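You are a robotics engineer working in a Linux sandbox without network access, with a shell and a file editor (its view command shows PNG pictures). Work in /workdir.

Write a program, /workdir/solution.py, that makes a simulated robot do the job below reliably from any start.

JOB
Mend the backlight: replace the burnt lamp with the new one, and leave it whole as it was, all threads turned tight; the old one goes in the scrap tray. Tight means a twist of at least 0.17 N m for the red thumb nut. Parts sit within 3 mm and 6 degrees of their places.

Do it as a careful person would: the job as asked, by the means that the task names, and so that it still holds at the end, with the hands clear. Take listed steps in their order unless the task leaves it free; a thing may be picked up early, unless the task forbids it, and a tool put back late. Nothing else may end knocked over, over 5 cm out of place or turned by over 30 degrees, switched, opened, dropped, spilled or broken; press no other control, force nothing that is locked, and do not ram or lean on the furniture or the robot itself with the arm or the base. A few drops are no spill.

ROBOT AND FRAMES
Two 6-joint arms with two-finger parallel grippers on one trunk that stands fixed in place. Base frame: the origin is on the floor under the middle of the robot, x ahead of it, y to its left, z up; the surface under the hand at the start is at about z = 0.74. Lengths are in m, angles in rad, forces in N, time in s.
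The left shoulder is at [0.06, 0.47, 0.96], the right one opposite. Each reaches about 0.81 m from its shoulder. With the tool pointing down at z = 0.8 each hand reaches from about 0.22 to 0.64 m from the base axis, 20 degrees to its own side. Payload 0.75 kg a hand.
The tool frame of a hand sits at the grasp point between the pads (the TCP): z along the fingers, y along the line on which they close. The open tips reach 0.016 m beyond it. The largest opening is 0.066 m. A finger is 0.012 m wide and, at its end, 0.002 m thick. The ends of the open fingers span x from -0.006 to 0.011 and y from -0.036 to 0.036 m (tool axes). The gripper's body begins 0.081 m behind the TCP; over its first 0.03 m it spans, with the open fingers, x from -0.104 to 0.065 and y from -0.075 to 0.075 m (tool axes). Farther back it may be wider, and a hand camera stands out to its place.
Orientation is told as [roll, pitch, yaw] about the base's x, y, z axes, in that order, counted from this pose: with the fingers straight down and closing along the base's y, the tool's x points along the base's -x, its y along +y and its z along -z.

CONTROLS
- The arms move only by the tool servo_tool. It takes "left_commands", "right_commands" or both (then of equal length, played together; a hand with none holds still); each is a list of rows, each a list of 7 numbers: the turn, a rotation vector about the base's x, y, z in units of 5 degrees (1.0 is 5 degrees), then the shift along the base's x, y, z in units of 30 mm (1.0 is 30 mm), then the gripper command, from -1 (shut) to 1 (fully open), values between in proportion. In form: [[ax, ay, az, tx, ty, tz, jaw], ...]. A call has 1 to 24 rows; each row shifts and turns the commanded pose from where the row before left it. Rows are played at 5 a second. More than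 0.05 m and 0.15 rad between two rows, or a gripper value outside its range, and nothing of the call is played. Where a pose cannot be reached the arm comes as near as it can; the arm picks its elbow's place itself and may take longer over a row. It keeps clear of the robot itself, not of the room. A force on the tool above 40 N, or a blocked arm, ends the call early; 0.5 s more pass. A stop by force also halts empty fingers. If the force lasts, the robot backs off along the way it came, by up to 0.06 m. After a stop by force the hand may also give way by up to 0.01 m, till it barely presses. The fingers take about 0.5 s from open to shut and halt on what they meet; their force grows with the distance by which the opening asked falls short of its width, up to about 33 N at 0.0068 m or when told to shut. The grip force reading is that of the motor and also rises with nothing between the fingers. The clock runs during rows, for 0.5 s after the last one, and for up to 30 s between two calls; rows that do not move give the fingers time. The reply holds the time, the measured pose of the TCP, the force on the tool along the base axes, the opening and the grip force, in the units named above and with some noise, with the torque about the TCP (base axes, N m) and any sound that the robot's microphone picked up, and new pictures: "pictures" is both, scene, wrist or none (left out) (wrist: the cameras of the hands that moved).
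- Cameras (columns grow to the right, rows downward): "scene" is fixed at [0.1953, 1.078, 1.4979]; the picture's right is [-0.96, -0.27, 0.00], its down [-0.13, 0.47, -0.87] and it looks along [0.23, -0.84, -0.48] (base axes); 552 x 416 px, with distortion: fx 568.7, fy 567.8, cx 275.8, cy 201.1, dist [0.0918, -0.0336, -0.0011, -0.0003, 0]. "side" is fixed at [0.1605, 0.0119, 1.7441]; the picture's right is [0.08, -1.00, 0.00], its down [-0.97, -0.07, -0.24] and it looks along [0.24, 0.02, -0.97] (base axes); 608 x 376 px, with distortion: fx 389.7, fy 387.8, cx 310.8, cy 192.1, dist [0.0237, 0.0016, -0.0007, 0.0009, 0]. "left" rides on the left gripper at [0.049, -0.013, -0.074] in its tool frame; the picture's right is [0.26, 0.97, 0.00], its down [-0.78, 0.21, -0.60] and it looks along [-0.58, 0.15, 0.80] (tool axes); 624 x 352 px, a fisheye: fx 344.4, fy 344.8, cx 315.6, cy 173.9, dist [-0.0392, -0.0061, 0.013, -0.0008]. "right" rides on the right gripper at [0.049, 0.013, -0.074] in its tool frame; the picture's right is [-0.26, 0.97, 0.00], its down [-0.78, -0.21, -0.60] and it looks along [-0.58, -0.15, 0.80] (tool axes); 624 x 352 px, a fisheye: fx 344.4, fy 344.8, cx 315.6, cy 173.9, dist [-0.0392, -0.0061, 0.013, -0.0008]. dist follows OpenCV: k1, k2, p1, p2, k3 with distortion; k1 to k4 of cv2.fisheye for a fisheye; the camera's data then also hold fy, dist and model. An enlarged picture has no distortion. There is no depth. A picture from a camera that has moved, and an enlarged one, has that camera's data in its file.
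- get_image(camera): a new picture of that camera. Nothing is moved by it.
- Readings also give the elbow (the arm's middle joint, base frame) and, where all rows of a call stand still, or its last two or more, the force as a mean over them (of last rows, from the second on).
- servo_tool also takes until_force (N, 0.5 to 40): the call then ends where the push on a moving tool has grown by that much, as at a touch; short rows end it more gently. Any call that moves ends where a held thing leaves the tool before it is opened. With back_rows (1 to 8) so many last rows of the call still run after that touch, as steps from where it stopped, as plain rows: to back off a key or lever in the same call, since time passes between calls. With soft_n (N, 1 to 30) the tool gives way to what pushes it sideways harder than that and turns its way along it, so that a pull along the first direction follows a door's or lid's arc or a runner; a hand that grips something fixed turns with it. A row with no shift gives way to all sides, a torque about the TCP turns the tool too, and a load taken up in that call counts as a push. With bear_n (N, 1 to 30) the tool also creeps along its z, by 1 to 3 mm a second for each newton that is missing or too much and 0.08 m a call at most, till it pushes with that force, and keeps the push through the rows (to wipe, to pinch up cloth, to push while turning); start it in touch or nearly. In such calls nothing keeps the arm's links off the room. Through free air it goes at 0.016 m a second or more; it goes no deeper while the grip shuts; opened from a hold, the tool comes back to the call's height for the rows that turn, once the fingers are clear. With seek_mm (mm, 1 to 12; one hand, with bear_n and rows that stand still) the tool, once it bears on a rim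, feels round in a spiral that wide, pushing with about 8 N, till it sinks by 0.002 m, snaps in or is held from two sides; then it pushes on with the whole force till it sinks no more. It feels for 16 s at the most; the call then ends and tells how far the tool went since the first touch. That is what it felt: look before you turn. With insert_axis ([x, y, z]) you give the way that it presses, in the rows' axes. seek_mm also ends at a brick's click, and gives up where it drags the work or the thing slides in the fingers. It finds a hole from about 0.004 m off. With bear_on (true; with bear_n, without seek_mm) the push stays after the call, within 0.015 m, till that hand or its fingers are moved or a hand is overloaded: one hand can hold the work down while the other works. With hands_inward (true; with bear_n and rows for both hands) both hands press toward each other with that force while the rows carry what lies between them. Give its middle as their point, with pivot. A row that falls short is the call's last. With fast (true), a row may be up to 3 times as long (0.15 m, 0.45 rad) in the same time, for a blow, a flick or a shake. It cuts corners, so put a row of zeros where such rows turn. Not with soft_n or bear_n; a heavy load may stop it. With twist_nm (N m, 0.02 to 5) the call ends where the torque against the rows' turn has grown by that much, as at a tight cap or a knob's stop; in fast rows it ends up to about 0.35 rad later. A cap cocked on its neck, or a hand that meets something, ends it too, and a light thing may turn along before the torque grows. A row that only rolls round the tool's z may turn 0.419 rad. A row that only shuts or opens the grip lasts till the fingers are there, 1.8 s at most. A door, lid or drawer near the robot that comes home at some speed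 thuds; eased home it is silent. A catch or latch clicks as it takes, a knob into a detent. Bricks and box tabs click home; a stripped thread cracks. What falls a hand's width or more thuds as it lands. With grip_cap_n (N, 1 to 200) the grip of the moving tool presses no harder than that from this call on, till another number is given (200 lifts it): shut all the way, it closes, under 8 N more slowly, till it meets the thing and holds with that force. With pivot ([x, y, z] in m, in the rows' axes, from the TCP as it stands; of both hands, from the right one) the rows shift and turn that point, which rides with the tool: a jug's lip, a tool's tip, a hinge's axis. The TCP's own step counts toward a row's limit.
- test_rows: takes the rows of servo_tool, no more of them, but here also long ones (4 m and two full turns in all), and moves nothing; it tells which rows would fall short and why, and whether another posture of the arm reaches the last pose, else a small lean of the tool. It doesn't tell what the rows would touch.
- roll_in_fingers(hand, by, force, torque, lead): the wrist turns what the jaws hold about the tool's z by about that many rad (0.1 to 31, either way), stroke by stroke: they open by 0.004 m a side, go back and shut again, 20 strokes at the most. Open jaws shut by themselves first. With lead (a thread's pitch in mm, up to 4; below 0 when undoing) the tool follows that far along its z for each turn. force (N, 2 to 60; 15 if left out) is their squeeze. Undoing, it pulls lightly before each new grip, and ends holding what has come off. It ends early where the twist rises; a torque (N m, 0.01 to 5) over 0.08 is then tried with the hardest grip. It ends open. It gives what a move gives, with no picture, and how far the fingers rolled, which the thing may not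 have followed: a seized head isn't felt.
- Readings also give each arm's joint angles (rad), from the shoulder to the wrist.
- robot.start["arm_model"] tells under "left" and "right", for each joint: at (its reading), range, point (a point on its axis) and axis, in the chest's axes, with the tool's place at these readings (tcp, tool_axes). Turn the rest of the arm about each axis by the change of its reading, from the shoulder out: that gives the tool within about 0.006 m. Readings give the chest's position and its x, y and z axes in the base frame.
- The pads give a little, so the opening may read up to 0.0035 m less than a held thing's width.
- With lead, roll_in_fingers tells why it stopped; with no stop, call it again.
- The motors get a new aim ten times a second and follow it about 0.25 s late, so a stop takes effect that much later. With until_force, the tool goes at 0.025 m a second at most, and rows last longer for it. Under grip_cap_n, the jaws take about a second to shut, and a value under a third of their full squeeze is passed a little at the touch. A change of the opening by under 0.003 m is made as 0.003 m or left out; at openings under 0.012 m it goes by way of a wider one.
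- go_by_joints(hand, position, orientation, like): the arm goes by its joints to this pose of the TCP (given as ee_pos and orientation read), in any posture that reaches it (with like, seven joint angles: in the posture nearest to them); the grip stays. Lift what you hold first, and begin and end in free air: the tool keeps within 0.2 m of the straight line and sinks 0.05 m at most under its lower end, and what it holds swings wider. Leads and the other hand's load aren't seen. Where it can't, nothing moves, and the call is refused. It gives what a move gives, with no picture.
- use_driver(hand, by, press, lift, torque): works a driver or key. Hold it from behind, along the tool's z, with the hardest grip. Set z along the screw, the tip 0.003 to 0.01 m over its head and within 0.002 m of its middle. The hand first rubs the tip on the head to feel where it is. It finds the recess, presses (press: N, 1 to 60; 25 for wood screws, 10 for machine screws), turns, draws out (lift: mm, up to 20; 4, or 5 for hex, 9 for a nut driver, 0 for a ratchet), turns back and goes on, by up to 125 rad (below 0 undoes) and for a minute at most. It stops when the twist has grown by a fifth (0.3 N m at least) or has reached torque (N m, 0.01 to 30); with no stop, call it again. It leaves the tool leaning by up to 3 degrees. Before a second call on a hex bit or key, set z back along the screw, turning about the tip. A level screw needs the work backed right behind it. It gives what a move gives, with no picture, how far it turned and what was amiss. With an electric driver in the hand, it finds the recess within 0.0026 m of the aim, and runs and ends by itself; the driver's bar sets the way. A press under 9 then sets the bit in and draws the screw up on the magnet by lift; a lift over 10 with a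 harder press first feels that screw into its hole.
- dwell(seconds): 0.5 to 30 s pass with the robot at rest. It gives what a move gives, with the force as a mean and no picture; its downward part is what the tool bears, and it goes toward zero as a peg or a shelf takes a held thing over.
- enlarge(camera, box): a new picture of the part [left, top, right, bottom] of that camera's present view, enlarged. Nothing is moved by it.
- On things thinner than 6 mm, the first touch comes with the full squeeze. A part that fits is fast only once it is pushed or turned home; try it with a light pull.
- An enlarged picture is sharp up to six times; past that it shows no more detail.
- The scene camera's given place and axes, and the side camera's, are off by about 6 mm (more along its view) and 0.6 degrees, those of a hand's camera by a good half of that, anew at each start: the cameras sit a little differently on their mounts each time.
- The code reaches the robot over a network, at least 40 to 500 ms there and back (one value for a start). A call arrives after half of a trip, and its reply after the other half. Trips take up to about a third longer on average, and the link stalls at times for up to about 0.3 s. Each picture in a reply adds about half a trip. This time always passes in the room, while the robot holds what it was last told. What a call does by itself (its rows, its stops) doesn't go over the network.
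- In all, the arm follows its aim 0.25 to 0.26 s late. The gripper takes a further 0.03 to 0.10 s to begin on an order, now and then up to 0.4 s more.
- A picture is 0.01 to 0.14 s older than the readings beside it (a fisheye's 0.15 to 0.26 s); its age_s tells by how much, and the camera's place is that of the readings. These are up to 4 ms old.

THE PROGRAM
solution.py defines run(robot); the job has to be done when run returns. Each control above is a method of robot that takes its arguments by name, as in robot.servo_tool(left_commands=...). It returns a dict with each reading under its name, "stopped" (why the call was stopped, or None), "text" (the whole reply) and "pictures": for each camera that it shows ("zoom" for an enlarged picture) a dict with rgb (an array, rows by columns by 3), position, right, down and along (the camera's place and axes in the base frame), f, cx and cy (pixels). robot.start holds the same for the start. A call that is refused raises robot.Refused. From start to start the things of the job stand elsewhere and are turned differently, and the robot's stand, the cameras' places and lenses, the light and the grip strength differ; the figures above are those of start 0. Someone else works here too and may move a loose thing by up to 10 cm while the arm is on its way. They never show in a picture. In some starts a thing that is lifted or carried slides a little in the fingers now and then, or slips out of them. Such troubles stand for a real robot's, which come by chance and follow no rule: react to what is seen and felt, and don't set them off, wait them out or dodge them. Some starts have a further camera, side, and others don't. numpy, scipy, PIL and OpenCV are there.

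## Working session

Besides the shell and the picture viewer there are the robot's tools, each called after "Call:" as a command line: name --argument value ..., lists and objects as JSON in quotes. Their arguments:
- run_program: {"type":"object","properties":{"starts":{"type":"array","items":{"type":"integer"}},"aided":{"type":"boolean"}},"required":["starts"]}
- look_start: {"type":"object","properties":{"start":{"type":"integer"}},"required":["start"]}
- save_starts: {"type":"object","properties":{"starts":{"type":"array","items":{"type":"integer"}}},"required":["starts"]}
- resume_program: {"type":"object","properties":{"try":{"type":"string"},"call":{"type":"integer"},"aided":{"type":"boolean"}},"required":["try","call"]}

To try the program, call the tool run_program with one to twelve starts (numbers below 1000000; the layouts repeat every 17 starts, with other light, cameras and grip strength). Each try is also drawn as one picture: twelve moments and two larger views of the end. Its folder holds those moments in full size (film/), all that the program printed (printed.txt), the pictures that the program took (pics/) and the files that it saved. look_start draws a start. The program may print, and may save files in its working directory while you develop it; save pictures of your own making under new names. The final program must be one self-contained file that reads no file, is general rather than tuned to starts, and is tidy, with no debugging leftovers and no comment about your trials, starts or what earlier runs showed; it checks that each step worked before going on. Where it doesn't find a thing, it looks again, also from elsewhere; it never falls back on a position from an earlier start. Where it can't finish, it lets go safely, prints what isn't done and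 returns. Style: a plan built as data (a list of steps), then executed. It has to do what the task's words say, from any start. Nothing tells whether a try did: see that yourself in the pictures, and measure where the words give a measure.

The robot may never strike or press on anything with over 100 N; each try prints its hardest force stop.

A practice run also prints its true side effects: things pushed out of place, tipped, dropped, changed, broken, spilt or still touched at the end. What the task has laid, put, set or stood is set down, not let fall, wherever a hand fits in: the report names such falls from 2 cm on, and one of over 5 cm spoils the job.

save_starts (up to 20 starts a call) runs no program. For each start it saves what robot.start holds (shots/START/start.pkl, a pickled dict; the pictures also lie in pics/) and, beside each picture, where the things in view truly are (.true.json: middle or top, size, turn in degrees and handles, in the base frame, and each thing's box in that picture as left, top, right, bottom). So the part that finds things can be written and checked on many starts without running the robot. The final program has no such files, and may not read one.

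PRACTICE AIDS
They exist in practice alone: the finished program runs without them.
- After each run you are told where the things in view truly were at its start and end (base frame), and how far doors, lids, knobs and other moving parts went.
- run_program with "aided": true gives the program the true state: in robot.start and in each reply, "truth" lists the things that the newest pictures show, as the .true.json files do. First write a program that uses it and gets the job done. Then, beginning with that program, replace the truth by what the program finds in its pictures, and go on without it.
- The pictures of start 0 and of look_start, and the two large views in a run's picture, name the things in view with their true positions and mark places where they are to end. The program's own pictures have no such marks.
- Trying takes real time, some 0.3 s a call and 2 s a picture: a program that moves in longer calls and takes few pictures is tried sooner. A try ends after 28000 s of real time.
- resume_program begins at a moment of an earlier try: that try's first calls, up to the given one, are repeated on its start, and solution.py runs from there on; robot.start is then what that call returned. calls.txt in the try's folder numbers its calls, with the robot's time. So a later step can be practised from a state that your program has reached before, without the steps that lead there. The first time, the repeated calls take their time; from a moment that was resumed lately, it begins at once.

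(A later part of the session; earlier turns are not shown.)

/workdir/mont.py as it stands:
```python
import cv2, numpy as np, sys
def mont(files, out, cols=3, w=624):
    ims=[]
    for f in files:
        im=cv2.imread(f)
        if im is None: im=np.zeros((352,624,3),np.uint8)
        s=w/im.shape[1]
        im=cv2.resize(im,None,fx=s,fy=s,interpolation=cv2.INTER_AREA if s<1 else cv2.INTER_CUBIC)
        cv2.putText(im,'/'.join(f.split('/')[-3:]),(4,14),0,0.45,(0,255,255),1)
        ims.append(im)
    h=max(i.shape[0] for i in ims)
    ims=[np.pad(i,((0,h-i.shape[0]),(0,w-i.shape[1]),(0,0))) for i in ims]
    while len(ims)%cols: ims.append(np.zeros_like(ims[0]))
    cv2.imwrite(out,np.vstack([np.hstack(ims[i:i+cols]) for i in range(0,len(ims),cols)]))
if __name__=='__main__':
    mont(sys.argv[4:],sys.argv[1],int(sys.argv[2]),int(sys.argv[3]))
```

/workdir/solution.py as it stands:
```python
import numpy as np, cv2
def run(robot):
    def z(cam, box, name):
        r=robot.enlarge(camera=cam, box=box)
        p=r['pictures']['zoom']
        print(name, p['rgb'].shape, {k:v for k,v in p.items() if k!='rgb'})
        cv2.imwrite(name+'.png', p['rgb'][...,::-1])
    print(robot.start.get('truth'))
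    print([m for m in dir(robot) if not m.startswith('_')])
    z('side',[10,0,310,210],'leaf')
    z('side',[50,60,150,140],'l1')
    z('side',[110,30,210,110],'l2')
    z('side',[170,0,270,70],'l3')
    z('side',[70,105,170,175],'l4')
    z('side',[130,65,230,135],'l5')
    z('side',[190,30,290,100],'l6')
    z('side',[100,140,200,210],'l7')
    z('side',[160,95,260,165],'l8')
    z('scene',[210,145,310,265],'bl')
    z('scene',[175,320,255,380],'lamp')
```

View /workdir/view/wr.png

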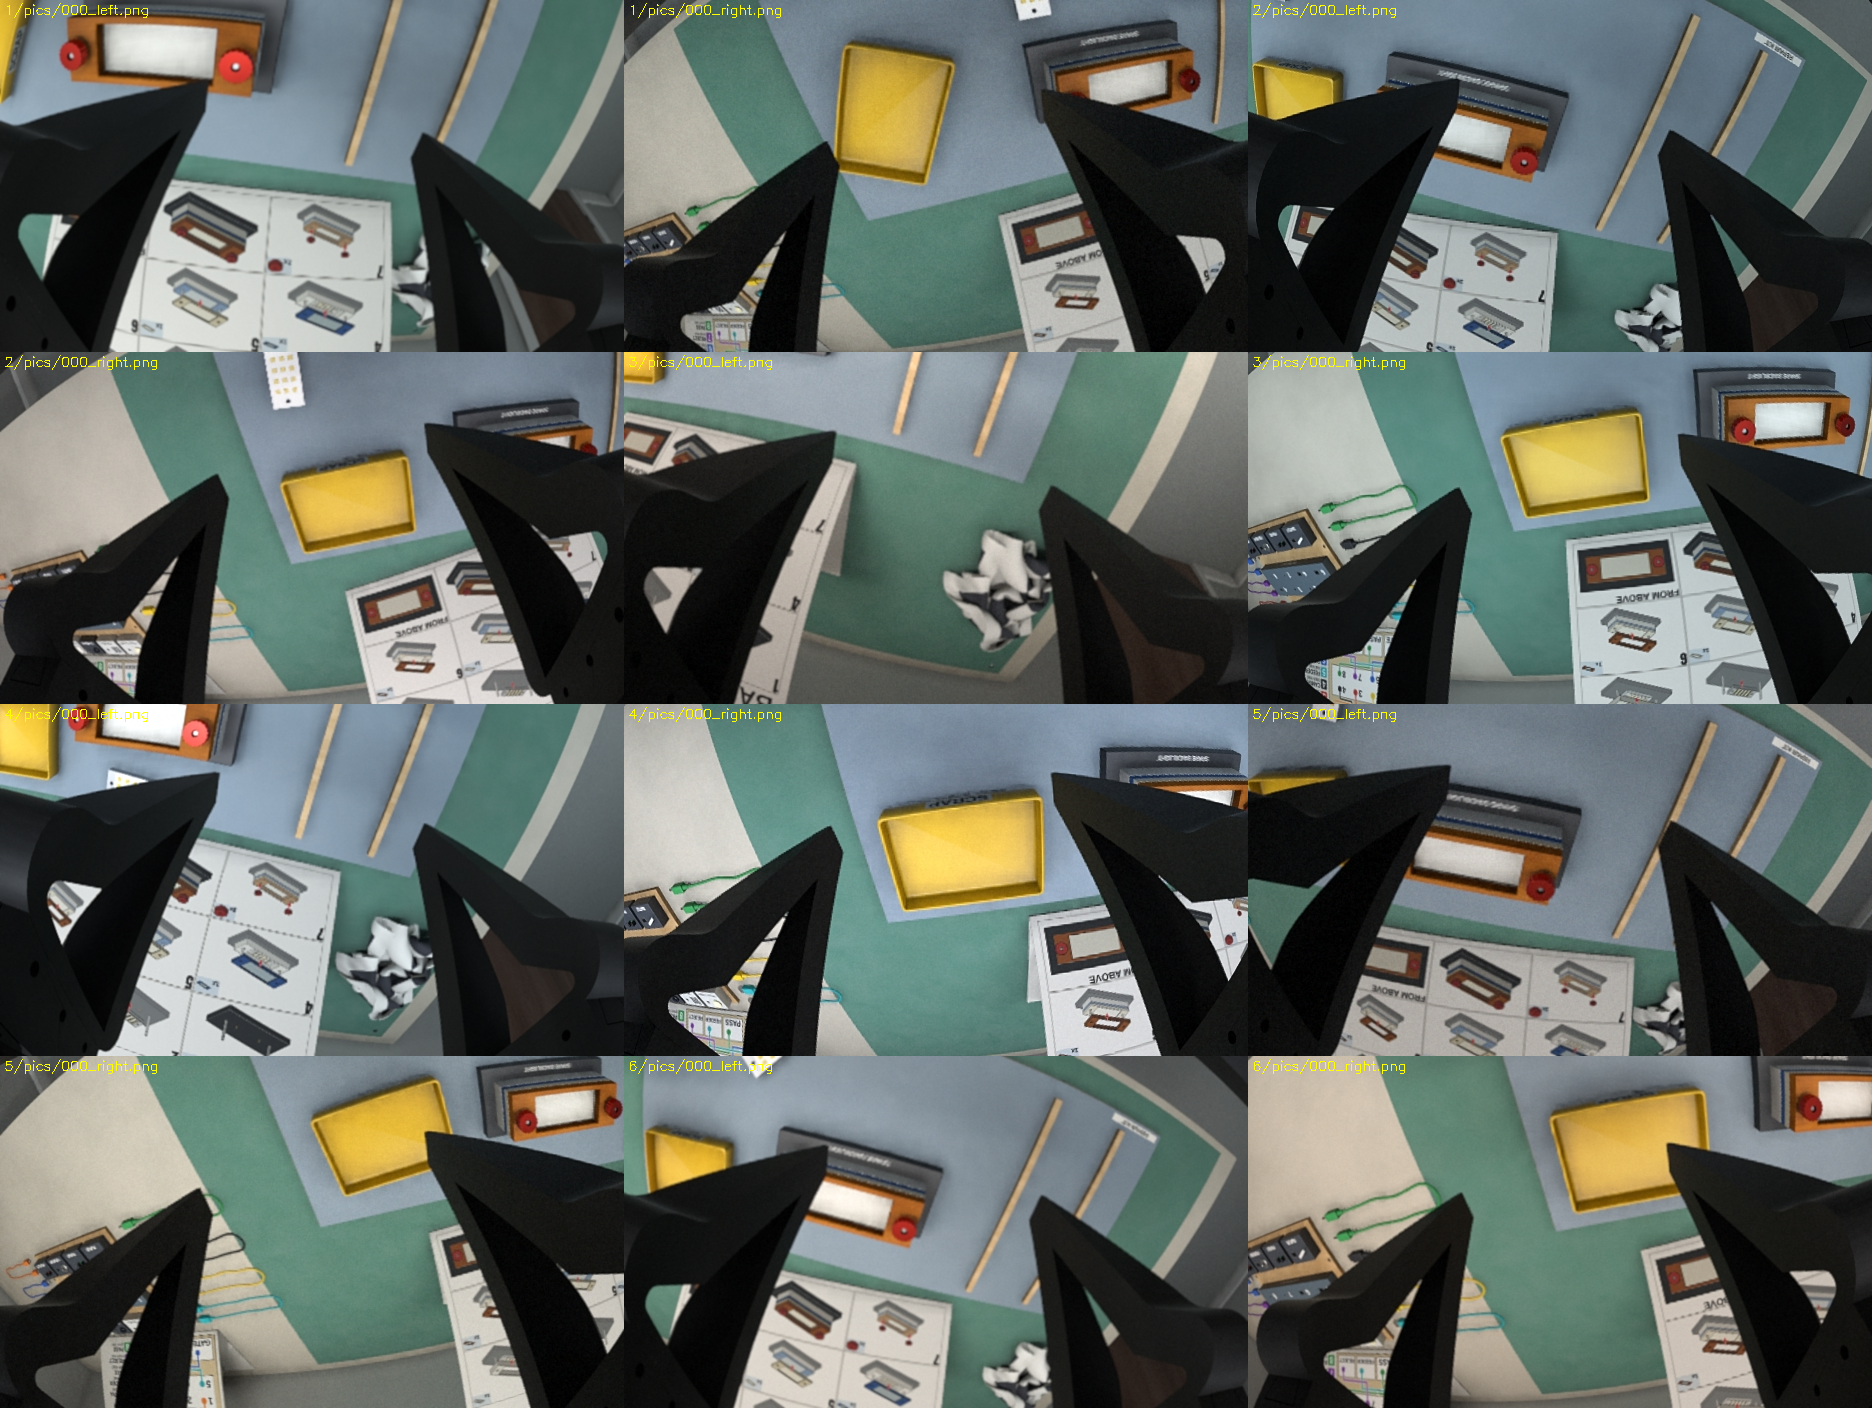

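Call:
save_starts --starts '[17,18,19,20,21,22,23,24,25,26,27,28,29,30,31,32,33,1001,50002,777003]'

```text
shots/17: start.pkl, pics/000_scene.true.json, pics/000_right.true.json, pics/000_left.true.json, pics/000_side.true.json
shots/18: start.pkl, pics/000_scene.true.json, pics/000_right.true.json, pics/000_left.true.json, pics/000_side.true.json
shots/19: start.pkl, pics/000_scene.true.json, pics/000_right.true.json, pics/000_left.true.json, pics/000_side.true.json
shots/20: start.pkl, pics/000_scene.true.json, pics/000_right.true.json, pics/000_left.true.json, pics/000_side.true.json
shots/21: start.pkl, pics/000_scene.true.json, pics/000_right.true.json, pics/000_left.true.json, pics/000_side.true.json
shots/22: start.pkl, pics/000_scene.true.json, pics/000_right.true.json, pics/000_left.true.json, pics/000_side.true.json
shots/23: start.pkl, pics/000_scene.true.json, pics/000_right.true.json, pics/000_left.true.json, pics/000_side.true.json
shots/24: start.pkl, pics/000_scene.true.json, pics/000_right.true.json, pics/000_left.true.json, pics/000_side.true.json
shots/25: start.pkl, pics/000_scene.true.json, pics/000_right.true.json, pics/000_left.true.json, pics/000_side.true.json
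shots/26: start.pkl, pics/000_scene.true.json, pics/000_right.true.json, pics/000_left.true.json, pics/000_side.true.json
shots/27: start.pkl, pics/000_scene.true.json, pics/000_right.true.json, pics/000_left.true.json, pics/000_side.true.json
shots/28: start.pkl, pics/000_scene.true.json, pics/000_right.true.json, pics/000_left.true.json, pics/000_side.true.json
shots/29: start.pkl, pics/000_scene.true.json, pics/000_right.true.json, pics/000_left.true.json, pics/000_side.true.json
shots/30: start.pkl, pics/000_scene.true.json, pics/000_right.true.json, pics/000_left.true.json, pics/000_side.true.json
shots/31: start.pkl, pics/000_scene.true.json, pics/000_right.true.json, pics/000_left.true.json, pics/000_side.true.json
shots/32: start.pkl, pics/000_scene.true.json, pics/000_right.true.json, pics/000_left.true.json, pics/000_side.true.json
shots/33: start.pkl, pics/000_scene.true.json, pics/000_right.true.json, pics/000_left.true.json, pics/000_side.true.json
shots/1001: start.pkl, pics/000_scene.true.json, pics/000_right.true.json, pics/000_left.true.json, pics/000_side.true.json
shots/50002: start.pkl, pics/000_scene.true.json, pics/000_right.true.json, pics/000_left.true.json, pics/000_side.true.json
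shots/777003: start.pkl, pics/000_scene.true.json, pics/000_right.true.json, pics/000_left.true.json, pics/000_side.true.json
```

```bash
cd /workdir && python3 -c "
import pickle, json, glob, numpy as np
for s in list(range(34))+[1001,50002,777003]:
    d=pickle.load(open(f'shots/{s}/start.pkl','rb'))
    th={}
    for f in glob.glob(f'shots/{s}/pics/*.true.json'):
        for t in json.load(open(f))['things']:
            if 'centre' in t: th[t['name']]=t
    g=lambda n:(th[n]['centre'][:2],th[n]['yaw']) if n in th else None
    print(s,s%17,len(d['pictures']),g('backlight base'),g('new lamp'),g('scrap tray'),d['left_ee_pos'],d['pictures']['scene']['position'].round(2), d['pictures']['left']['f'])
"
```

```text
0 0 4 ([0.475, 0.14], -90.0) ([0.317, -0.018], 122.0) ([0.52, -0.095], -90.0) [0.3426, 0.2395, 1.0938] [0.2  1.08 1.5 ] 344.4
1 1 4 ([0.425, 0.04], -90.0) ([0.31, -0.036], -1.0) ([0.415, -0.209], 151.0) [0.3895, 0.148, 0.9724] [0.03 0.4  1.58] 344.4
2 2 4 ([0.475, 0.14], -90.0) ([0.342, -0.13], -7.0) ([0.52, -0.095], -90.0) [0.3619, 0.2072, 0.9941] [ 0.33 -0.55  1.48] 344.4
3 3 4 ([0.425, 0.14], -90.0) ([0.298, 0.023], -99.0) ([0.47, -0.095], -90.0) [0.4501, 0.3662, 1.0247] [-0.1  -0.34  1.49] 344.4
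4 4 4 ([0.425, 0.14], -90.0) ([0.524, 0.116], 85.0) ([0.47, -0.095], -90.0) [0.3962, 0.3136, 1.0273] [-0.05  0.59  1.86] 344.4
5 5 4 ([0.475, 0.04], -90.0) ([0.332, -0.128], -9.0) ([0.491, -0.179], 95.0) [0.3391, 0.0954, 0.9724] [0.58 0.6  1.43] 344.4
6 6 4 ([0.475, 0.04], -90.0) ([0.336, -0.08], 138.0) ([0.52, -0.195], -90.0) [0.3405, 0.0908, 1.026] [0.22 0.57 1.42] 344.4
7 7 4 ([0.475, 0.04], -90.0) ([0.32, -0.27], -130.0) ([0.52, -0.195], -90.0) [0.3364, 0.1051, 1.0011] [ 0.2  -0.66  1.5 ] 344.4
8 8 4 ([0.475, 0.04], -90.0) ([0.326, -0.227], 42.0) ([0.52, -0.195], -90.0) [0.3385, 0.0992, 0.9722] [ 0.33 -0.7   1.44] 344.4
9 9 4 ([0.475, 0.09], -90.0) ([0.346, 0.06], -17.0) ([0.377, -0.158], 110.0) [0.3916, 0.2364, 1.0448] [ 0.21 -0.59  1.47] 344.4
10 10 4 ([0.425, 0.04], -90.0) ([0.283, -0.192], -66.0) ([0.47, -0.195], -90.0) [0.3437, 0.0761, 1.0327] [0.28 0.67 1.42] 344.4
11 11 4 ([0.475, 0.14], -90.0) ([0.337, -0.189], 40.0) ([0.52, -0.095], -90.0) [0.3225, 0.1438, 1.0161] [0.22 0.61 1.48] 344.4
12 12 4 ([0.475, 0.04], -90.0) ([0.32, -0.151], 142.0) ([0.496, -0.172], 50.0) [0.3396, 0.0956, 1.0111] [-0.36 -0.67  1.64] 344.4
13 13 4 ([0.475, 0.14], -90.0) ([0.31, -0.119], 99.0) ([0.457, -0.109], 84.0) [0.316, 0.1591, 1.0908] [0.29 0.78 1.37] 344.4
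14 14 4 ([0.475, 0.04], -90.0) ([0.327, -0.275], -17.0) ([0.495, -0.178], -30.0) [0.3445, 0.0741, 0.9976] [ 0.74 -0.41  1.58] 344.4
15 15 4 ([0.425, 0.04], -90.0) ([0.295, -0.266], -40.0) ([0.47, -0.195], -90.0) [0.3391, 0.0952, 0.9727] [-0.22  0.47  1.83] 344.4
16 16 4 ([0.475, 0.04], -90.0) ([0.318, -0.047], 64.0) ([0.454, -0.184], 52.0) [0.3378, 0.1024, 1.0358] [ 0.38 -0.73  1.37] 344.4
17 0 4 ([0.475, 0.14], -90.0) ([0.317, -0.018], 122.0) ([0.52, -0.095], -90.0) [0.3646, 0.2033, 1.0272] [0.85 0.19 1.6 ] 344.4
18 1 4 ([0.425, 0.04], -90.0) ([0.31, -0.036], -1.0) ([0.415, -0.209], 151.0) [0.3305, 0.123, 1.0152] [ 0.52 -0.66  1.45] 344.4
19 2 4 ([0.475, 0.14], -90.0) ([0.342, -0.13], -7.0) ([0.52, -0.095], -90.0) [0.3596, 0.2115, 0.9991] [ 0.36 -0.61  1.42] 344.4
20 3 4 ([0.425, 0.14], -90.0) ([0.298, 0.023], -99.0) ([0.47, -0.095], -90.0) [0.3236, 0.264, 1.0693] [-0.13 -0.45  1.36] 344.4
21 4 4 ([0.425, 0.14], -90.0) ([0.524, 0.116], 85.0) ([0.47, -0.095], -90.0) [0.414, 0.3209, 1.045] [0.69 0.53 1.5 ] 344.4
22 5 4 ([0.475, 0.04], -90.0) ([0.332, -0.128], -9.0) ([0.491, -0.179], 95.0) [0.3829, 0.1646, 0.973] [ 0.11 -0.96  1.59] 344.4
23 6 4 ([0.475, 0.04], -90.0) ([0.336, -0.08], 138.0) ([0.52, -0.195], -90.0) [0.3322, 0.1188, 1.0253] [ 0.13 -0.66  1.42] 344.4
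24 7 4 ([0.475, 0.04], -90.0) ([0.32, -0.27], -130.0) ([0.52, -0.195], -90.0) [0.3358, 0.1069, 1.0289] [0.2  0.44 1.57] 344.4
25 8 4 ([0.475, 0.04], -90.0) ([0.326, -0.227], 42.0) ([0.52, -0.195], -90.0) [0.3418, 0.0855, 0.9721] [ 0.18 -1.07  1.5 ] 344.4
26 9 4 ([0.475, 0.09], -90.0) ([0.346, 0.06], -17.0) ([0.377, -0.158], 110.0) [0.3826, 0.166, 0.973] [ 0.04 -0.76  1.79] 344.4
27 10 4 ([0.425, 0.04], -90.0) ([0.283, -0.192], -66.0) ([0.47, -0.195], -90.0) [0.3367, 0.1032, 0.9988] [-0.27 -0.47  1.34] 344.4
28 11 4 ([0.475, 0.14], -90.0) ([0.337, -0.189], 40.0) ([0.52, -0.095], -90.0) [0.3547, 0.2208, 1.0421] [0.84 0.2  1.59] 344.4
29 12 4 ([0.475, 0.04], -90.0) ([0.32, -0.151], 142.0) ([0.496, -0.172], 50.0) [0.2709, 0.1009, 1.0608] [-0.03  0.69  1.81] 344.4
30 13 4 ([0.475, 0.14], -90.0) ([0.31, -0.119], 99.0) ([0.457, -0.109], 84.0) [0.3583, 0.215, 1.0494] [-0.19 -0.41  1.4 ] 344.4
31 14 4 ([0.475, 0.04], -90.0) ([0.327, -0.275], -17.0) ([0.495, -0.178], -30.0) [0.3389, 0.0967, 0.972] [ 0.13 -0.69  1.43] 344.4
32 15 4 ([0.425, 0.04], -90.0) ([0.295, -0.266], -40.0) ([0.47, -0.195], -90.0) [0.3424, 0.0827, 1.0055] [-0.19  0.41  1.87] 344.4
33 16 4 ([0.475, 0.04], -90.0) ([0.318, -0.047], 64.0) ([0.454, -0.184], 52.0) [0.3359, 0.1089, 1.0462] [ 0.4  -0.69  1.42] 344.4
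1001 15 4 ([0.425, 0.04], -90.0) ([0.295, -0.266], -40.0) ([0.47, -0.195], -90.0) [0.3391, 0.0948, 0.9728] [ 0.51 -0.66  1.47] 344.4
50002 5 4 ([0.475, 0.04], -90.0) ([0.332, -0.128], -9.0) ([0.491, -0.179], 95.0) [0.3272, 0.1331, 1.0467] [ 0.77 -0.33  1.59] 344.4
777003 1 4 ([0.425, 0.04], -90.0) ([0.31, -0.036], -1.0) ([0.415, -0.209], 151.0) [0.3376, 0.101, 1.0047] [ 0.14 -0.62  1.5 ] 344.4
```

```bash
cd /workdir && mkdir -p dev && cat > dev/base0.py <<'E'
import numpy as np, cv2, pickle
from scipy.spatial.transform import Rotation as Rot
np.set_printoptions(precision=4, suppress=True, linewidth=200)
R0=np.diag([-1.,1,-1])
def ori(r,p,y): return Rot.from_euler('xyz',[r,p,y],degrees=True).as_matrix()@R0
def rv(R): return Rot.from_matrix(R).as_rotvec()
def rm(v): return Rot.from_rotvec(v).as_matrix()
LOG=[]
class Arm:
    def __init__(s,robot,side):
        s.robot,s.side=robot,side; s.take(robot.start); s.cp,s.cR=s.p.copy(),s.R.copy(); s.jaw=s.w/0.033-1
    def take(s,r):
        s.r=r; s.p=np.array(r[s.side+'_ee_pos']); s.R=Rot.from_euler('xyz',r[s.side+'_orientation']).as_matrix()@R0
        s.w=r[s.side+'_gripper_width']; s.f=np.array(r[s.side+'_ft_force']); s.tq=np.array(r[s.side+'_ft_torque'])
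    def rows(s,rows,**k):
        r=s.robot.servo_tool(**{s.side+'_commands':[[float(x) for x in q] for q in rows]},**k); s.take(r); return r
    def step(s,d=(0,0,0),a=(0,0,0),n=None,still=0,v=0.03,**k):
        d=np.array(d,float);a=np.array(a,float)
        n=n or max(1,int(np.ceil(max(np.linalg.norm(d)/v,np.linalg.norm(a)/0.14))))
        row=[*(a/n/np.radians(5)),*(d/n/0.03),s.jaw]
        rows=[row]*n+[[0]*6+[s.jaw]]*still
        for i in range(0,len(rows),24): r=s.rows(rows[i:i+24],**k)
        s.cp=s.cp+d; s.cR=rm(a)@s.cR
        return r
    def goto(s,p,R,it=2,**k):
        p=np.array(p,float)
        r=s.step(p-s.p,rv(R@s.R.T),**k)
        for i in range(it): r=s.step(p-s.p,rv(R@s.R.T),**k)
        return r
    def show(s,t=''):
        print(t,s.side,'p',s.p,'e-cmd mm',((s.p-s.cp)*1000).round(1),'deg',np.degrees(rv(s.R@s.cR.T)).round(2),'w',s.w,'f',s.f,'tq',s.tq,'q',s.r[s.side+'_joint angles'],s.r['stopped'])
def snap(robot,cam,name,box=None):
    r=robot.enlarge(camera=cam,box=box) if box else robot.get_image(camera=cam)
    p=r['pictures']['zoom' if box else cam]
    LOG.append(dict(name=name,cam=cam,pic=p,r={k:v for k,v in r.items() if k!='pictures'}))
    cv2.imwrite(name+'.png',p['rgb'][...,::-1]); return p
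def dump(): pickle.dump(LOG,open('log.pkl','wb'))
E
cat > dev/e1.py <<'E'
def run(robot):
    L=Arm(robot,'left'); Rr=Arm(robot,'right')
    for i in range(3):
        r=L.step(); L.show('zero')
    print(r['text'])
    c=np.array([0.475,0.14,0.812])
    L.step(c+[-0.02,0,0.12]-L.p); L.show('go1')
    L.step(still=5); L.show('wait')
    L.step(L.cp-L.p); L.show('corr')
    print(snap(robot,'left','a0').keys()); print(LOG[-1]['r'].keys())
    p=snap(robot,'left','a0z',[150,0,470,180]); print({k:v for k,v in p.items() if k!='rgb'})
    for ax in range(3):
        for sg in (1,-1):
            for i in range(8):
                d=np.zeros(3); d[ax]=sg*0.001
                L.step(d); L.show('ax%d'%ax)
    L.goto(c+[0,0,0.09],ori(0,0,-90)); L.show('y-90'); snap(robot,'left','a1')
    L.goto(c+[0,0.04,0.09],ori(0,0,-90)); L.show('y-90'); snap(robot,'left','a2')
    L.goto(c+[0,0.068,0.05],ori(0,0,-90)); L.show('y-90'); snap(robot,'left','a3'); snap(robot,'scene','s3')
    L.goto(c+[0,0,0.09],ori(0,0,0)); L.show('y0'); snap(robot,'left','a4')
    L.goto(c+[0,0,0.09],ori(0,0,90)); L.show('y90'); snap(robot,'left','a5')
    L.goto(c+[-0.05,0,0.06],ori(0,0,0)); L.show('y0'); snap(robot,'left','a6')
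    L.goto(c+[-0.05,0,0.08],ori(0,0,0)); 
    L.jaw=-1; L.step(still=3); L.show('shut');snap(robot,'left','a7')
    dump()
E
cat dev/base0.py dev/e1.py > solution.py
```

```text
(no output)
```

Call:
run_program --starts '[2]' --aided true

```text
start 2: the program ran to its end; ended at 76 s after 86 calls; force stops 0; side effects: none; picture: runs/004_start2/film.png
truly, at the start (base frame, m): new lamp middle [0.342, -0.13, 0.753], turned -7.0 degrees; white reflector middle [0.475, 0.14, 0.774], turned -90.0 degrees; blue diffuser frame middle [0.475, 0.14, 0.788], turned -90.0 degrees; opal pane middle [0.475, 0.14, 0.796], turned -90.0 degrees; wooden field frame middle [0.475, 0.14, 0.806], turned -90.0 degrees; red thumb nut middle [0.475, 0.208, 0.819], turned -90.0 degrees; red thumb nut middle [0.475, 0.072, 0.819], turned -90.0 degrees; scrap tray top [0.52, -0.095, 0.752], turned 90.0 degrees; backlight base middle [0.475, 0.14, 0.786], turned -90.0 degrees; repair kit board middle [0.45, 0.14, 0.748], turned -90.0 degrees; scrap tray middle [0.52, -0.095, 0.76], turned -90.0 degrees; backlight leaflet middle [0.748, 0.089, 0.873], turned -81.0 degrees
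truly, at the end (base frame, m): new lamp middle [0.342, -0.13, 0.753], turned -7.0 degrees; white reflector middle [0.475, 0.14, 0.774], turned -90.0 degrees; blue diffuser frame middle [0.475, 0.14, 0.788], turned -90.0 degrees; opal pane middle [0.475, 0.14, 0.796], turned -90.0 degrees; wooden field frame middle [0.475, 0.14, 0.806], turned -90.0 degrees; red thumb nut middle [0.475, 0.208, 0.819], turned -90.0 degrees; red thumb nut middle [0.475, 0.072, 0.819], turned -90.0 degrees; scrap tray top [0.52, -0.095, 0.752], turned 90.0 degrees; backlight base middle [0.475, 0.14, 0.786], turned -90.0 degrees; repair kit board middle [0.45, 0.14, 0.748], turned -90.0 degrees; scrap tray middle [0.52, -0.095, 0.76], turned -90.0 degrees; backlight leaflet middle [0.748, 0.089, 0.873], turned -81.0 degrees
 [ 0.15  0.15 -0.03] q [0.696, 0.627, 0.0, 1.063, 0.002, 1.475, 0.693] None
ax2 left p [0.4569 0.1377 0.9328] e-cmd mm [-0.6  1.  -3. ] deg [ 0.17  0.34 -0.  ] w 0.066 f [-1.   1.   0.3] tq [ 0.11  0.15 -0.03] q [0.696, 0.627, 0.0, 1.063, 0.002, 1.475, 0.693] None
ax2 left p [0.4578 0.1374 0.9328] e-cmd mm [ 0.3  0.7 -2. ] deg [ 0.11  0.11 -0.  ] w 0.066 f [ 1.9 -1.6  1.5] tq [ 0.11  0.14 -0.03] q [0.696, 0.627, 0.0, 1.063, 0.002, 1.47, 0.693] None
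ax2 left p [0.4583 0.137  0.9327] e-cmd mm [ 0.8  0.3 -1.1] deg [0. 0. 0.] w 0.066 f [ 3.2 -2.2  1.5] tq [ 0.13  0.15 -0.01] q [0.696, 0.627, 0.0, 1.065, 0.002, 1.466, 0.693] None
ax2 left p [0.4579 0.1369 0.9312] e-cmd mm [ 0.4  0.2 -1.6] deg [0. 0. 0.] w 0.066 f [ 3.6 -1.9  1.7] tq [ 0.11  0.14 -0.01] q [0.696, 0.627, 0.0, 1.068, 0.002, 1.463, 0.693] None
ax2 left p [0.4579 0.137  0.931 ] e-cmd mm [ 0.4  0.3 -0.8] deg [0. 0. 0.] w 0.066 f [-0.2  1.4  1.7] tq [0.07 0.13 0.  ] q [0.696, 0.627, 0.0, 1.068, 0.002, 1.463, 0.693] None
ax2 left p [0.4582 0.1367 0.9309] e-cmd mm [ 0.7 -0.   0.1] deg [-0.11 -0.06  0.  ] w 0.066 f [ 2.1 -1.2  3.1] tq [0.12 0.14 0.03] q [0.696, 0.627, 0.0, 1.07, 0.002, 1.459, 0.693] None
y-90 left p [0.4767 0.141  0.9007] e-cmd mm [-0.5  1.7 -3.2] deg [-0.06  2.12  0.03] w 0.066 f [ 3.3 -2.6  1.2] tq [0.1  0.18 0.02] q [0.668, 0.686, 0.0, 1.065, -0.002, 1.393, -0.904] None
y-90 left p [0.4749 0.1799 0.9018] e-cmd mm [ -0.8   1.4 -12.9] deg [ 0.34  2.41 -0.02] w 0.066 f [ 5.3 -3.4 -2.3] tq [-0.12 -0.11  0.04] q [0.611, 0.586, 0.0, 1.237, -0.002, 1.316, -0.962] None
y-90 left p [0.4747 0.2074 0.8656] e-cmd mm [-2.5  0.1 -0. ] deg [ 0.18  1.6  -0.34] w 0.066 f [ 1.2 -0.9  0.4] tq [ 0.04 -0.09 -0.03] q [0.565, 0.571, 0.0, 1.395, -0.002, 1.169, -1.014] None
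y0 left p [0.4762 0.137  0.9017] e-cmd mm [-1.6  1.2 -0.6] deg [0.22 0.04 0.07] w 0.066 f [ 1.4 -1.7  1.6] tq [0.22 0.14 0.01] q [0.674, 0.689, 0.0, 1.054, 0.002, 1.395, 0.67] None
y90 left p [0.4741 0.1391 0.8969] e-cmd mm [-1.6  1.7 -9.5] deg [ 2.13  0.5  -0.01] w 0.066 f [ 8.1 -7.3  0.2] tq [0.12 0.05 0.  ] q [0.675, 0.691, 0.0, 1.07, -0.002, 1.388, 2.244] None
y0 left p [0.4241 0.1412 0.8726] e-cmd mm [ -3.3   5.3 -10.7] deg [ 0.71  0.85 -0.16] w 0.066 f [ 1.5 -1.  -2.6] tq [-0.18 -0.16  0.01] q [0.737, 0.567, 0.0, 1.377, -0.005, 1.201, 0.738] None
shut left p [0.4257 0.1385 0.8942] e-cmd mm [ -3.9   4.1 -11.9] deg [ 0.88  1.02 -0.07] w 0.0 f [ 0.9 -1.2 -3.8] tq [-0.12 -0.11  0.05] q [0.731, 0.546, 0.0, 1.333, 0.01, 1.257, 0.728] None
```

```bash
cd /workdir && cut -c1-170 runs/004_start2/printed.txt | head -75; cd runs/004_start2; python3 ../../mont.py ../../view/m.png 3 624 a0.png a0z.png a1.png a2.png a3.png s3.png a4.png a5.png a6.png a7.png; head -8 calls.txt
```

```text
zero left p [0.362  0.2071 0.9941] e-cmd mm [ 0.1 -0.1  0. ] deg [0. 0. 0.] w 0.066 f [ 0.2 -0.6  1.2] tq [ 0.03  0.01 -0.01] q [0.716, 0.164, 0.0, 1.581, 0.002, 1.41, 0.
zero left p [0.362  0.2071 0.9941] e-cmd mm [ 0.1 -0.1  0. ] deg [0. 0. 0.] w 0.066 f [ 0.2 -0.5 -0.4] tq [0.01 0.   0.01] q [0.716, 0.164, 0.0, 1.581, 0.002, 1.41, 0.712
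zero left p [0.3619 0.2071 0.9941] e-cmd mm [ 0.  -0.1  0. ] deg [0. 0. 0.] w 0.066 f [ 0.6 -1.1  0.7] tq [ 0.03  0.01 -0.03] q [0.716, 0.164, 0.0, 1.581, 0.002, 1.41, 0.
t: 2.4
left_ee_pos: [0.3619, 0.2071, 0.9941]
left_orientation: [0.009, 0.012, -0.002]
left_ft_force: [0.6, -1.1, 0.7]
left_mean force: [0.88, -0.73, 0.16]
left_ft_torque: [0.03, 0.01, -0.03]
left_gripper_width: 0.066
left_gripper_force: 0.1
left_joint angles: [0.716, 0.164, 0.0, 1.581, 0.002, 1.41, 0.712]
left_elbow: [0.1409, 0.3989, 1.2462]
right_ee_pos: [0.3397, -0.0929, 1.0391]
right_orientation: [-0.011, 0.012, 0.007]
right_ft_force: [-1.0, -0.3, -1.6]
right_mean force: [-0.47, -1.04, -0.35]
right_ft_torque: [0.18, -0.05, 0.05]
right_gripper_width: 0.066
right_gripper_force: 0.0
right_joint angles: [0.932, 0.408, 0.0, 1.073, 0.003, 1.677, 0.925]
right_elbow: [0.1641, -0.3309, 1.2119]
left joints allow a turn about the tool's z of: [3.665, -2.269]
chest position: [0.0002, -0.0001, 0.9599]
chest axes: [[1.0, 0.0, 0.0], [0.0, 1.0, 0.0], [0.0, 0.0, 1.0]]
go1 left p [0.452  0.144  0.9333] e-cmd mm [-3.   3.9  1.3] deg [-0.11 -0.11  0.  ] w 0.066 f [-7.4  5.9 -2.3] tq [-0.12 -0.13  0.02] q [0.693, 0.586, 0.0, 1.131, 0.002, 
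wait left p [0.4525 0.1435 0.9332] e-cmd mm [-2.5  3.4  1.2] deg [-0.11 -0.11  0.12] w 0.066 f [-7.7  6.2 -2.1] tq [-0.13 -0.11  0.  ] q [0.693, 0.588, 0.0, 1.127, 0.002,
corr left p [0.456  0.1405 0.9305] e-cmd mm [-1.5  3.8 -0.3] deg [-0.   -0.11  0.11] w 0.066 f [-8.4  6.9 -1.3] tq [-0.1  -0.15  0.06] q [0.693, 0.611, 0.0, 1.1, 0.002, 1
dict_keys(['position', 'right', 'down', 'along', 'f', 'cx', 'cy', 'fy', 'dist', 'model', 'age_s', 'rgb'])
dict_keys(['stopped', 'text', 'taken', 'truth'])
{'position': array([0.4087, 0.1267, 1.005 ]), 'right': array([-0.2549,  0.9669,  0.011 ]), 'down': array([0.7823, 0.1995, 0.5901]), 'along': array([ 0.5684,  0.159 , -0.8
ax0 left p [0.4567 0.1396 0.931 ] e-cmd mm [-1.8  2.9  0.2] deg [-0.11 -0.11  0.12] w 0.066 f [-8.6  7.1 -1.6] tq [-0.11 -0.17  0.04] q [0.693, 0.614, 0.0, 1.089, 0.002, 
ax0 left p [0.4586 0.1383 0.9313] e-cmd mm [-0.9  1.6  0.5] deg [-0.11 -0.11  0.  ] w 0.066 f [-8.9  7.2 -1.3] tq [-0.11 -0.16  0.01] q [0.693, 0.625, 0.0, 1.072, 0.002, 
ax0 left p [0.4587 0.1382 0.9313] e-cmd mm [-1.8  1.5  0.5] deg [-0.11 -0.11  0.  ] w 0.066 f [-7.9  7.1 -1.3] tq [-0.11 -0.13  0.  ] q [0.693, 0.625, 0.0, 1.072, 0.002, 
ax0 left p [0.4595 0.1376 0.9305] e-cmd mm [-2.   0.9 -0.3] deg [-0.11 -0.11  0.  ] w 0.066 f [-9.3  8.  -2.8] tq [-0.12 -0.14  0.01] q [0.693, 0.628, 0.0, 1.066, 0.002, 
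ax0 left p [0.46   0.1375 0.9307] e-cmd mm [-2.5  0.8 -0.1] deg [-0.11 -0.11  0.  ] w 0.066 f [-9.1  6.9 -1.4] tq [-0.13 -0.21  0.  ] q [0.693, 0.63, 0.0, 1.063, 0.002, 1
ax0 left p [0.4607 0.1369 0.9307] e-cmd mm [-2.8  0.2 -0.1] deg [-0.11 -0.11  0.  ] w 0.066 f [-8.5  6.8 -2.1] tq [-0.15 -0.12  0.01] q [0.693, 0.634, 0.0, 1.056, 0.002, 
ax0 left p [0.4611 0.1366 0.9312] e-cmd mm [-3.4 -0.1  0.4] deg [-0.11 -0.11  0.  ] w 0.066 f [-8.9  7.9 -1.2] tq [-0.1  -0.14  0.01] q [0.693, 0.635, 0.0, 1.052, 0.002, 
ax0 left p [0.4621 0.1376 0.9307] e-cmd mm [-3.4  0.9 -0.1] deg [-0.11 -0.11  0.  ] w 0.066 f [-9.5  7.  -2.1] tq [-0.05 -0.11  0.02] q [0.689, 0.637, 0.0, 1.051, 0.002, 
ax0 left p [0.4625 0.1372 0.931 ] e-cmd mm [-2.   0.5  0.2] deg [-0.11 -0.11  0.  ] w 0.066 f [-7.2  7.2 -1. ] tq [-0.08 -0.07  0.02] q [0.689, 0.639, 0.0, 1.047, 0.002, 
ax0 left p [0.4626 0.1372 0.931 ] e-cmd mm [-0.9  0.5  0.2] deg [-0.11 -0.11  0.  ] w 0.066 f [-1.5  2.1  1.4] tq [ 0.08  0.08 -0.01] q [0.689, 0.639, 0.0, 1.047, 0.002, 
ax0 left p [0.4626 0.1371 0.9309] e-cmd mm [0.1 0.4 0.1] deg [-0.11 -0.11  0.  ] w 0.066 f [ 2.2 -2.   1.2] tq [0.11 0.17 0.02] q [0.689, 0.639, 0.0, 1.047, 0.002, 1.47, 
ax0 left p [0.4617 0.1365 0.9301] e-cmd mm [ 0.2 -0.2 -0.7] deg [-0.11 -0.11  0.  ] w 0.066 f [ 4.5 -2.6  2.2] tq [0.12 0.17 0.  ] q [0.693, 0.639, 0.0, 1.049, 0.002, 1.4
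ax0 left p [0.4604 0.1372 0.9277] e-cmd mm [-0.1  0.5 -3.1] deg [ 0.11  0.11 -0.12] w 0.066 f [ 5.5 -3.5  2.3] tq [ 0.14  0.15 -0.03] q [0.693, 0.639, 0.0, 1.058, 0.002, 
ax0 left p [0.4593 0.1377 0.9252] e-cmd mm [-0.2  1.  -5.6] deg [ 0.29  0.34 -0.  ] w 0.066 f [ 5.9 -5.1  0.8] tq [0.13 0.12 0.  ] q [0.693, 0.639, 0.0, 1.065, 0.002, 1.4
ax0 left p [0.4589 0.1378 0.9247] e-cmd mm [ 0.4  1.1 -6.1] deg [ 0.29  0.4  -0.  ] w 0.066 f [ 6.3 -4.7  1.6] tq [ 0.11  0.14 -0.01] q [0.693, 0.639, 0.0, 1.068, 0.002, 
ax0 left p [0.4577 0.1386 0.9225] e-cmd mm [ 0.2  1.9 -8.3] deg [ 0.52  0.63 -0.01] w 0.066 f [ 8.6 -6.6  1.1] tq [ 0.13  0.17 -0.01] q [0.695, 0.639, 0.0, 1.075, 0.002, 
ax1 left p [0.4573 0.1391 0.9215] e-cmd mm [-0.2  1.4 -9.3] deg [ 0.63  0.69 -0.01] w 0.066 f [ 8.5 -7.7  0.2] tq [ 0.09  0.14 -0.03] q [0.695, 0.639, 0.0, 1.08, 0.002, 1
ax1 left p [0.457  0.1392 0.9207] e-cmd mm [ -0.5   0.5 -10.1] deg [ 0.69  0.8  -0.01] w 0.066 f [ 9.5 -7.7  0.3] tq [0.15 0.13 0.02] q [0.695, 0.639, 0.0, 1.082, 0.002, 
ax1 left p [0.456 0.14  0.919] e-cmd mm [ -1.5   0.3 -11.8] deg [ 0.8   0.92 -0.02] w 0.066 f [11.  -9.5  1.3] tq [0.17 0.16 0.  ] q [0.695, 0.639, 0.0, 1.091, 0.002, 1.4
ax1 left p [0.456  0.1399 0.9182] e-cmd mm [ -1.5  -0.8 -12.6] deg [ 0.8   0.92 -0.02] w 0.066 f [ 9.8 -8.1 -0.2] tq [0.15 0.15 0.02] q [0.695, 0.637, 0.0, 1.093, 0.002, 
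ax1 left p [0.4551 0.1412 0.9178] e-cmd mm [ -2.4  -0.5 -13. ] deg [ 0.8   1.03 -0.02] w 0.066 f [10.8 -9.1  0.1] tq [0.16 0.16 0.01] q [0.693, 0.634, 0.0, 1.101, 0.002, 
ax1 left p [0.4554 0.1421 0.9173] e-cmd mm [ -2.1  -0.6 -13.5] deg [ 0.8   1.03 -0.02] w 0.066 f [10.6 -8.6  0.2] tq [0.15 0.16 0.01] q [0.691, 0.632, 0.0, 1.107, 0.002, 
ax1 left p [0.4554 0.1422 0.9174] e-cmd mm [ -2.1  -1.5 -13.4] deg [ 0.8   0.92 -0.02] w 0.066 f [ 9.1 -8.4 -0.8] tq [0.08 0.05 0.02] q [0.691, 0.632, 0.0, 1.107, 0.002, 
ax1 left p [0.4559 0.144  0.9183] e-cmd mm [ -1.6  -0.7 -12.5] deg [0.8  0.92 0.1 ] w 0.066 f [11.4 -8.6 -1. ] tq [0.12 0.14 0.  ] q [0.688, 0.628, 0.0, 1.11, 0.002, 1.44
ax1 left p [0.4559 0.1441 0.9184] e-cmd mm [ -1.6   0.4 -12.4] deg [0.8  0.92 0.1 ] w 0.066 f [ 6.3 -5.5 -1.8] tq [-0.06 -0.03  0.04] q [0.688, 0.628, 0.0, 1.11, 0.002, 1
ax1 left p [0.456  0.1441 0.9186] e-cmd mm [ -1.5   1.4 -12.2] deg [0.8  0.92 0.1 ] w 0.066 f [ 0.2 -0.3 -3.4] tq [-0.05 -0.11  0.01] q [0.688, 0.627, 0.0, 1.11, 0.002, 1
ax1 left p [0.456  0.1439 0.9187] e-cmd mm [ -1.5   2.2 -12.1] deg [0.69 0.92 0.1 ] w 0.066 f [ 0.6  0.  -3.9] tq [-0.05 -0.08  0.01] q [0.688, 0.627, 0.0, 1.11, 0.002, 1
ax1 left p [0.4563 0.1435 0.9202] e-cmd mm [ -1.2   2.8 -10.6] deg [ 0.57  0.8  -0.01] w 0.066 f [-0.6  2.2 -2.9] tq [-0.12 -0.16  0.01] q [0.688, 0.627, 0.0, 1.107, 0.00
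ax1 left p [0.4566 0.1418 0.9217] e-cmd mm [-0.9  2.1 -9.1] deg [ 0.46  0.63 -0.01] w 0.066 f [-2.8  2.2 -2.4] tq [-0.12 -0.13  0.01] q [0.691, 0.627, 0.0, 1.101, 0.002, 
ax1 left p [0.4569 0.1413 0.9229] e-cmd mm [-0.6  2.6 -7.9] deg [ 0.4   0.51 -0.01] w 0.066 f [-5.1  4.2 -2.7] tq [-0.14 -0.18 -0.03] q [0.691, 0.627, 0.0, 1.096, 0.002, 
ax1 left p [0.4565 0.1401 0.9237] e-cmd mm [-1.   2.4 -7.1] deg [ 0.29  0.4  -0.  ] w 0.066 f [-5.8  5.8 -2.3] tq [-0.13 -0.13  0.02] q [0.693, 0.627, 0.0, 1.094, 0.002, 
ax1 left p [0.4566 0.1391 0.9246] e-cmd mm [-0.9  2.4 -6.2] deg [ 0.29  0.29 -0.  ] w 0.066 f [-6.4  4.2 -2.1] tq [-0.13 -0.17  0.02] q [0.695, 0.627, 0.0, 1.091, 0.002, 
ax2 left p [0.4565 0.1389 0.9256] e-cmd mm [-1.   2.2 -6.2] deg [ 0.29  0.29 -0.  ] w 0.066 f [-5.7  4.5 -3.1] tq [-0.09 -0.14 -0.02] q [0.695, 0.627, 0.0, 1.087, 0.002, 
ax2 left p [0.4572 0.1383 0.9286] e-cmd mm [-0.3  1.6 -4.2] deg [ 0.17  0.23 -0.  ] w 0.066 f [-5.3  4.8 -2.6] tq [-0.11 -0.16  0.03] q [0.695, 0.627, 0.0, 1.077, 0.002, 
ax2 left p [0.4573 0.1378 0.9302] e-cmd mm [-0.2  1.1 -3.6] deg [ 0.12  0.23 -0.  ] w 0.066 f [-6.4  5.7 -2.1] tq [-0.15 -0.11  0.01] q [0.695, 0.627, 0.0, 1.072, 0.002, 
ax2 left p [0.4574 0.1376 0.9307] e-cmd mm [-0.1  0.9 -4.1] deg [ 0.11  0.11 -0.  ] w 0.066 f [-2.6  1.9 -0.4] tq [-0.08 -0.13  0.  ] q [0.695, 0.627, 0.0, 1.07, 0.002, 1
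ax2 left p [0.457  0.1382 0.9307] e-cmd mm [-0.5  1.5 -5.1] deg [ 0.17  0.29 -0.  ] w 0.066 f [-3.7  3.1 -1.4] tq [-0.13 -0.15 -0.02] q [0.695, 0.627, 0.0, 1.07, 0.002, 1
ax2 left p [0.4567 0.1379 0.9308] e-cmd mm [-0.8  1.2 -6. ] deg [ 0.29  0.34 -0.  ] w 0.066 f [-3.2  2.8 -2.3] tq [-0.14 -0.14 -0.02] q [0.696, 0.627, 0.0, 1.07, 0.002, 1
ax2 left p [0.4566 0.1381 0.9312] e-cmd mm [-0.9  1.4 -6.6] deg [ 0.29  0.4  -0.  ] w 0.066 f [-2.9  2.3 -2.6] tq [-0.12 -0.14 -0.02] q [0.696, 0.627, 0.0, 1.07, 0.002, 1
ax2 left p [0.4567 0.1383 0.9322] e-cmd mm [-0.8  1.6 -6.6] deg [ 0.4   0.4  -0.01] w 0.066 f [-4.6  4.8 -2. ] tq [-0.14 -0.13 -0.02] q [0.696, 0.627, 0.0, 1.065, 0.002, 
ax2 left p [0.4568 0.1381 0.9326] e-cmd mm [-0.7  1.4 -5.2] deg [ 0.29  0.4  -0.  ] w 0.066 f [-6.3  4.6 -2. ] tq [ 0.03  0.   -0.01] q [0.696, 0.627, 0.0, 1.063, 0.002, 
ax2 left p [0.4572 0.1379 0.9327] e-cmd mm [-0.3  1.2 -4.1] deg [ 0.29  0.29 -0.  ] w 0.066 f [ 3.4 -2.5  0.8] tq [ 0.15  0.15 -0.03] q [0.696, 0.627, 0.0, 1.063, 0.002, 
ax2 left p [0.4569 0.1377 0.9328] e-cmd mm [-0.6  1.  -3. ] deg [ 0.17  0.34 -0.  ] w 0.066 f [-1.   1.   0.3] tq [ 0.11  0.15 -0.03] q [0.696, 0.627, 0.0, 1.063, 0.002, 
ax2 left p [0.4578 0.1374 0.9328] e-cmd mm [ 0.3  0.7 -2. ] deg [ 0.11  0.11 -0.  ] w 0.066 f [ 1.9 -1.6  1.5] tq [ 0.11  0.14 -0.03] q [0.696, 0.627, 0.0, 1.063, 0.002, 
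1 0.8 s servo_tool
2 1.6 s servo_tool
3 2.4 s servo_tool
4 4.0 s servo_tool
5 5.8 s servo_tool
6 6.7 s servo_tool
7 6.8 s get_image
8 6.9 s enlarge
```

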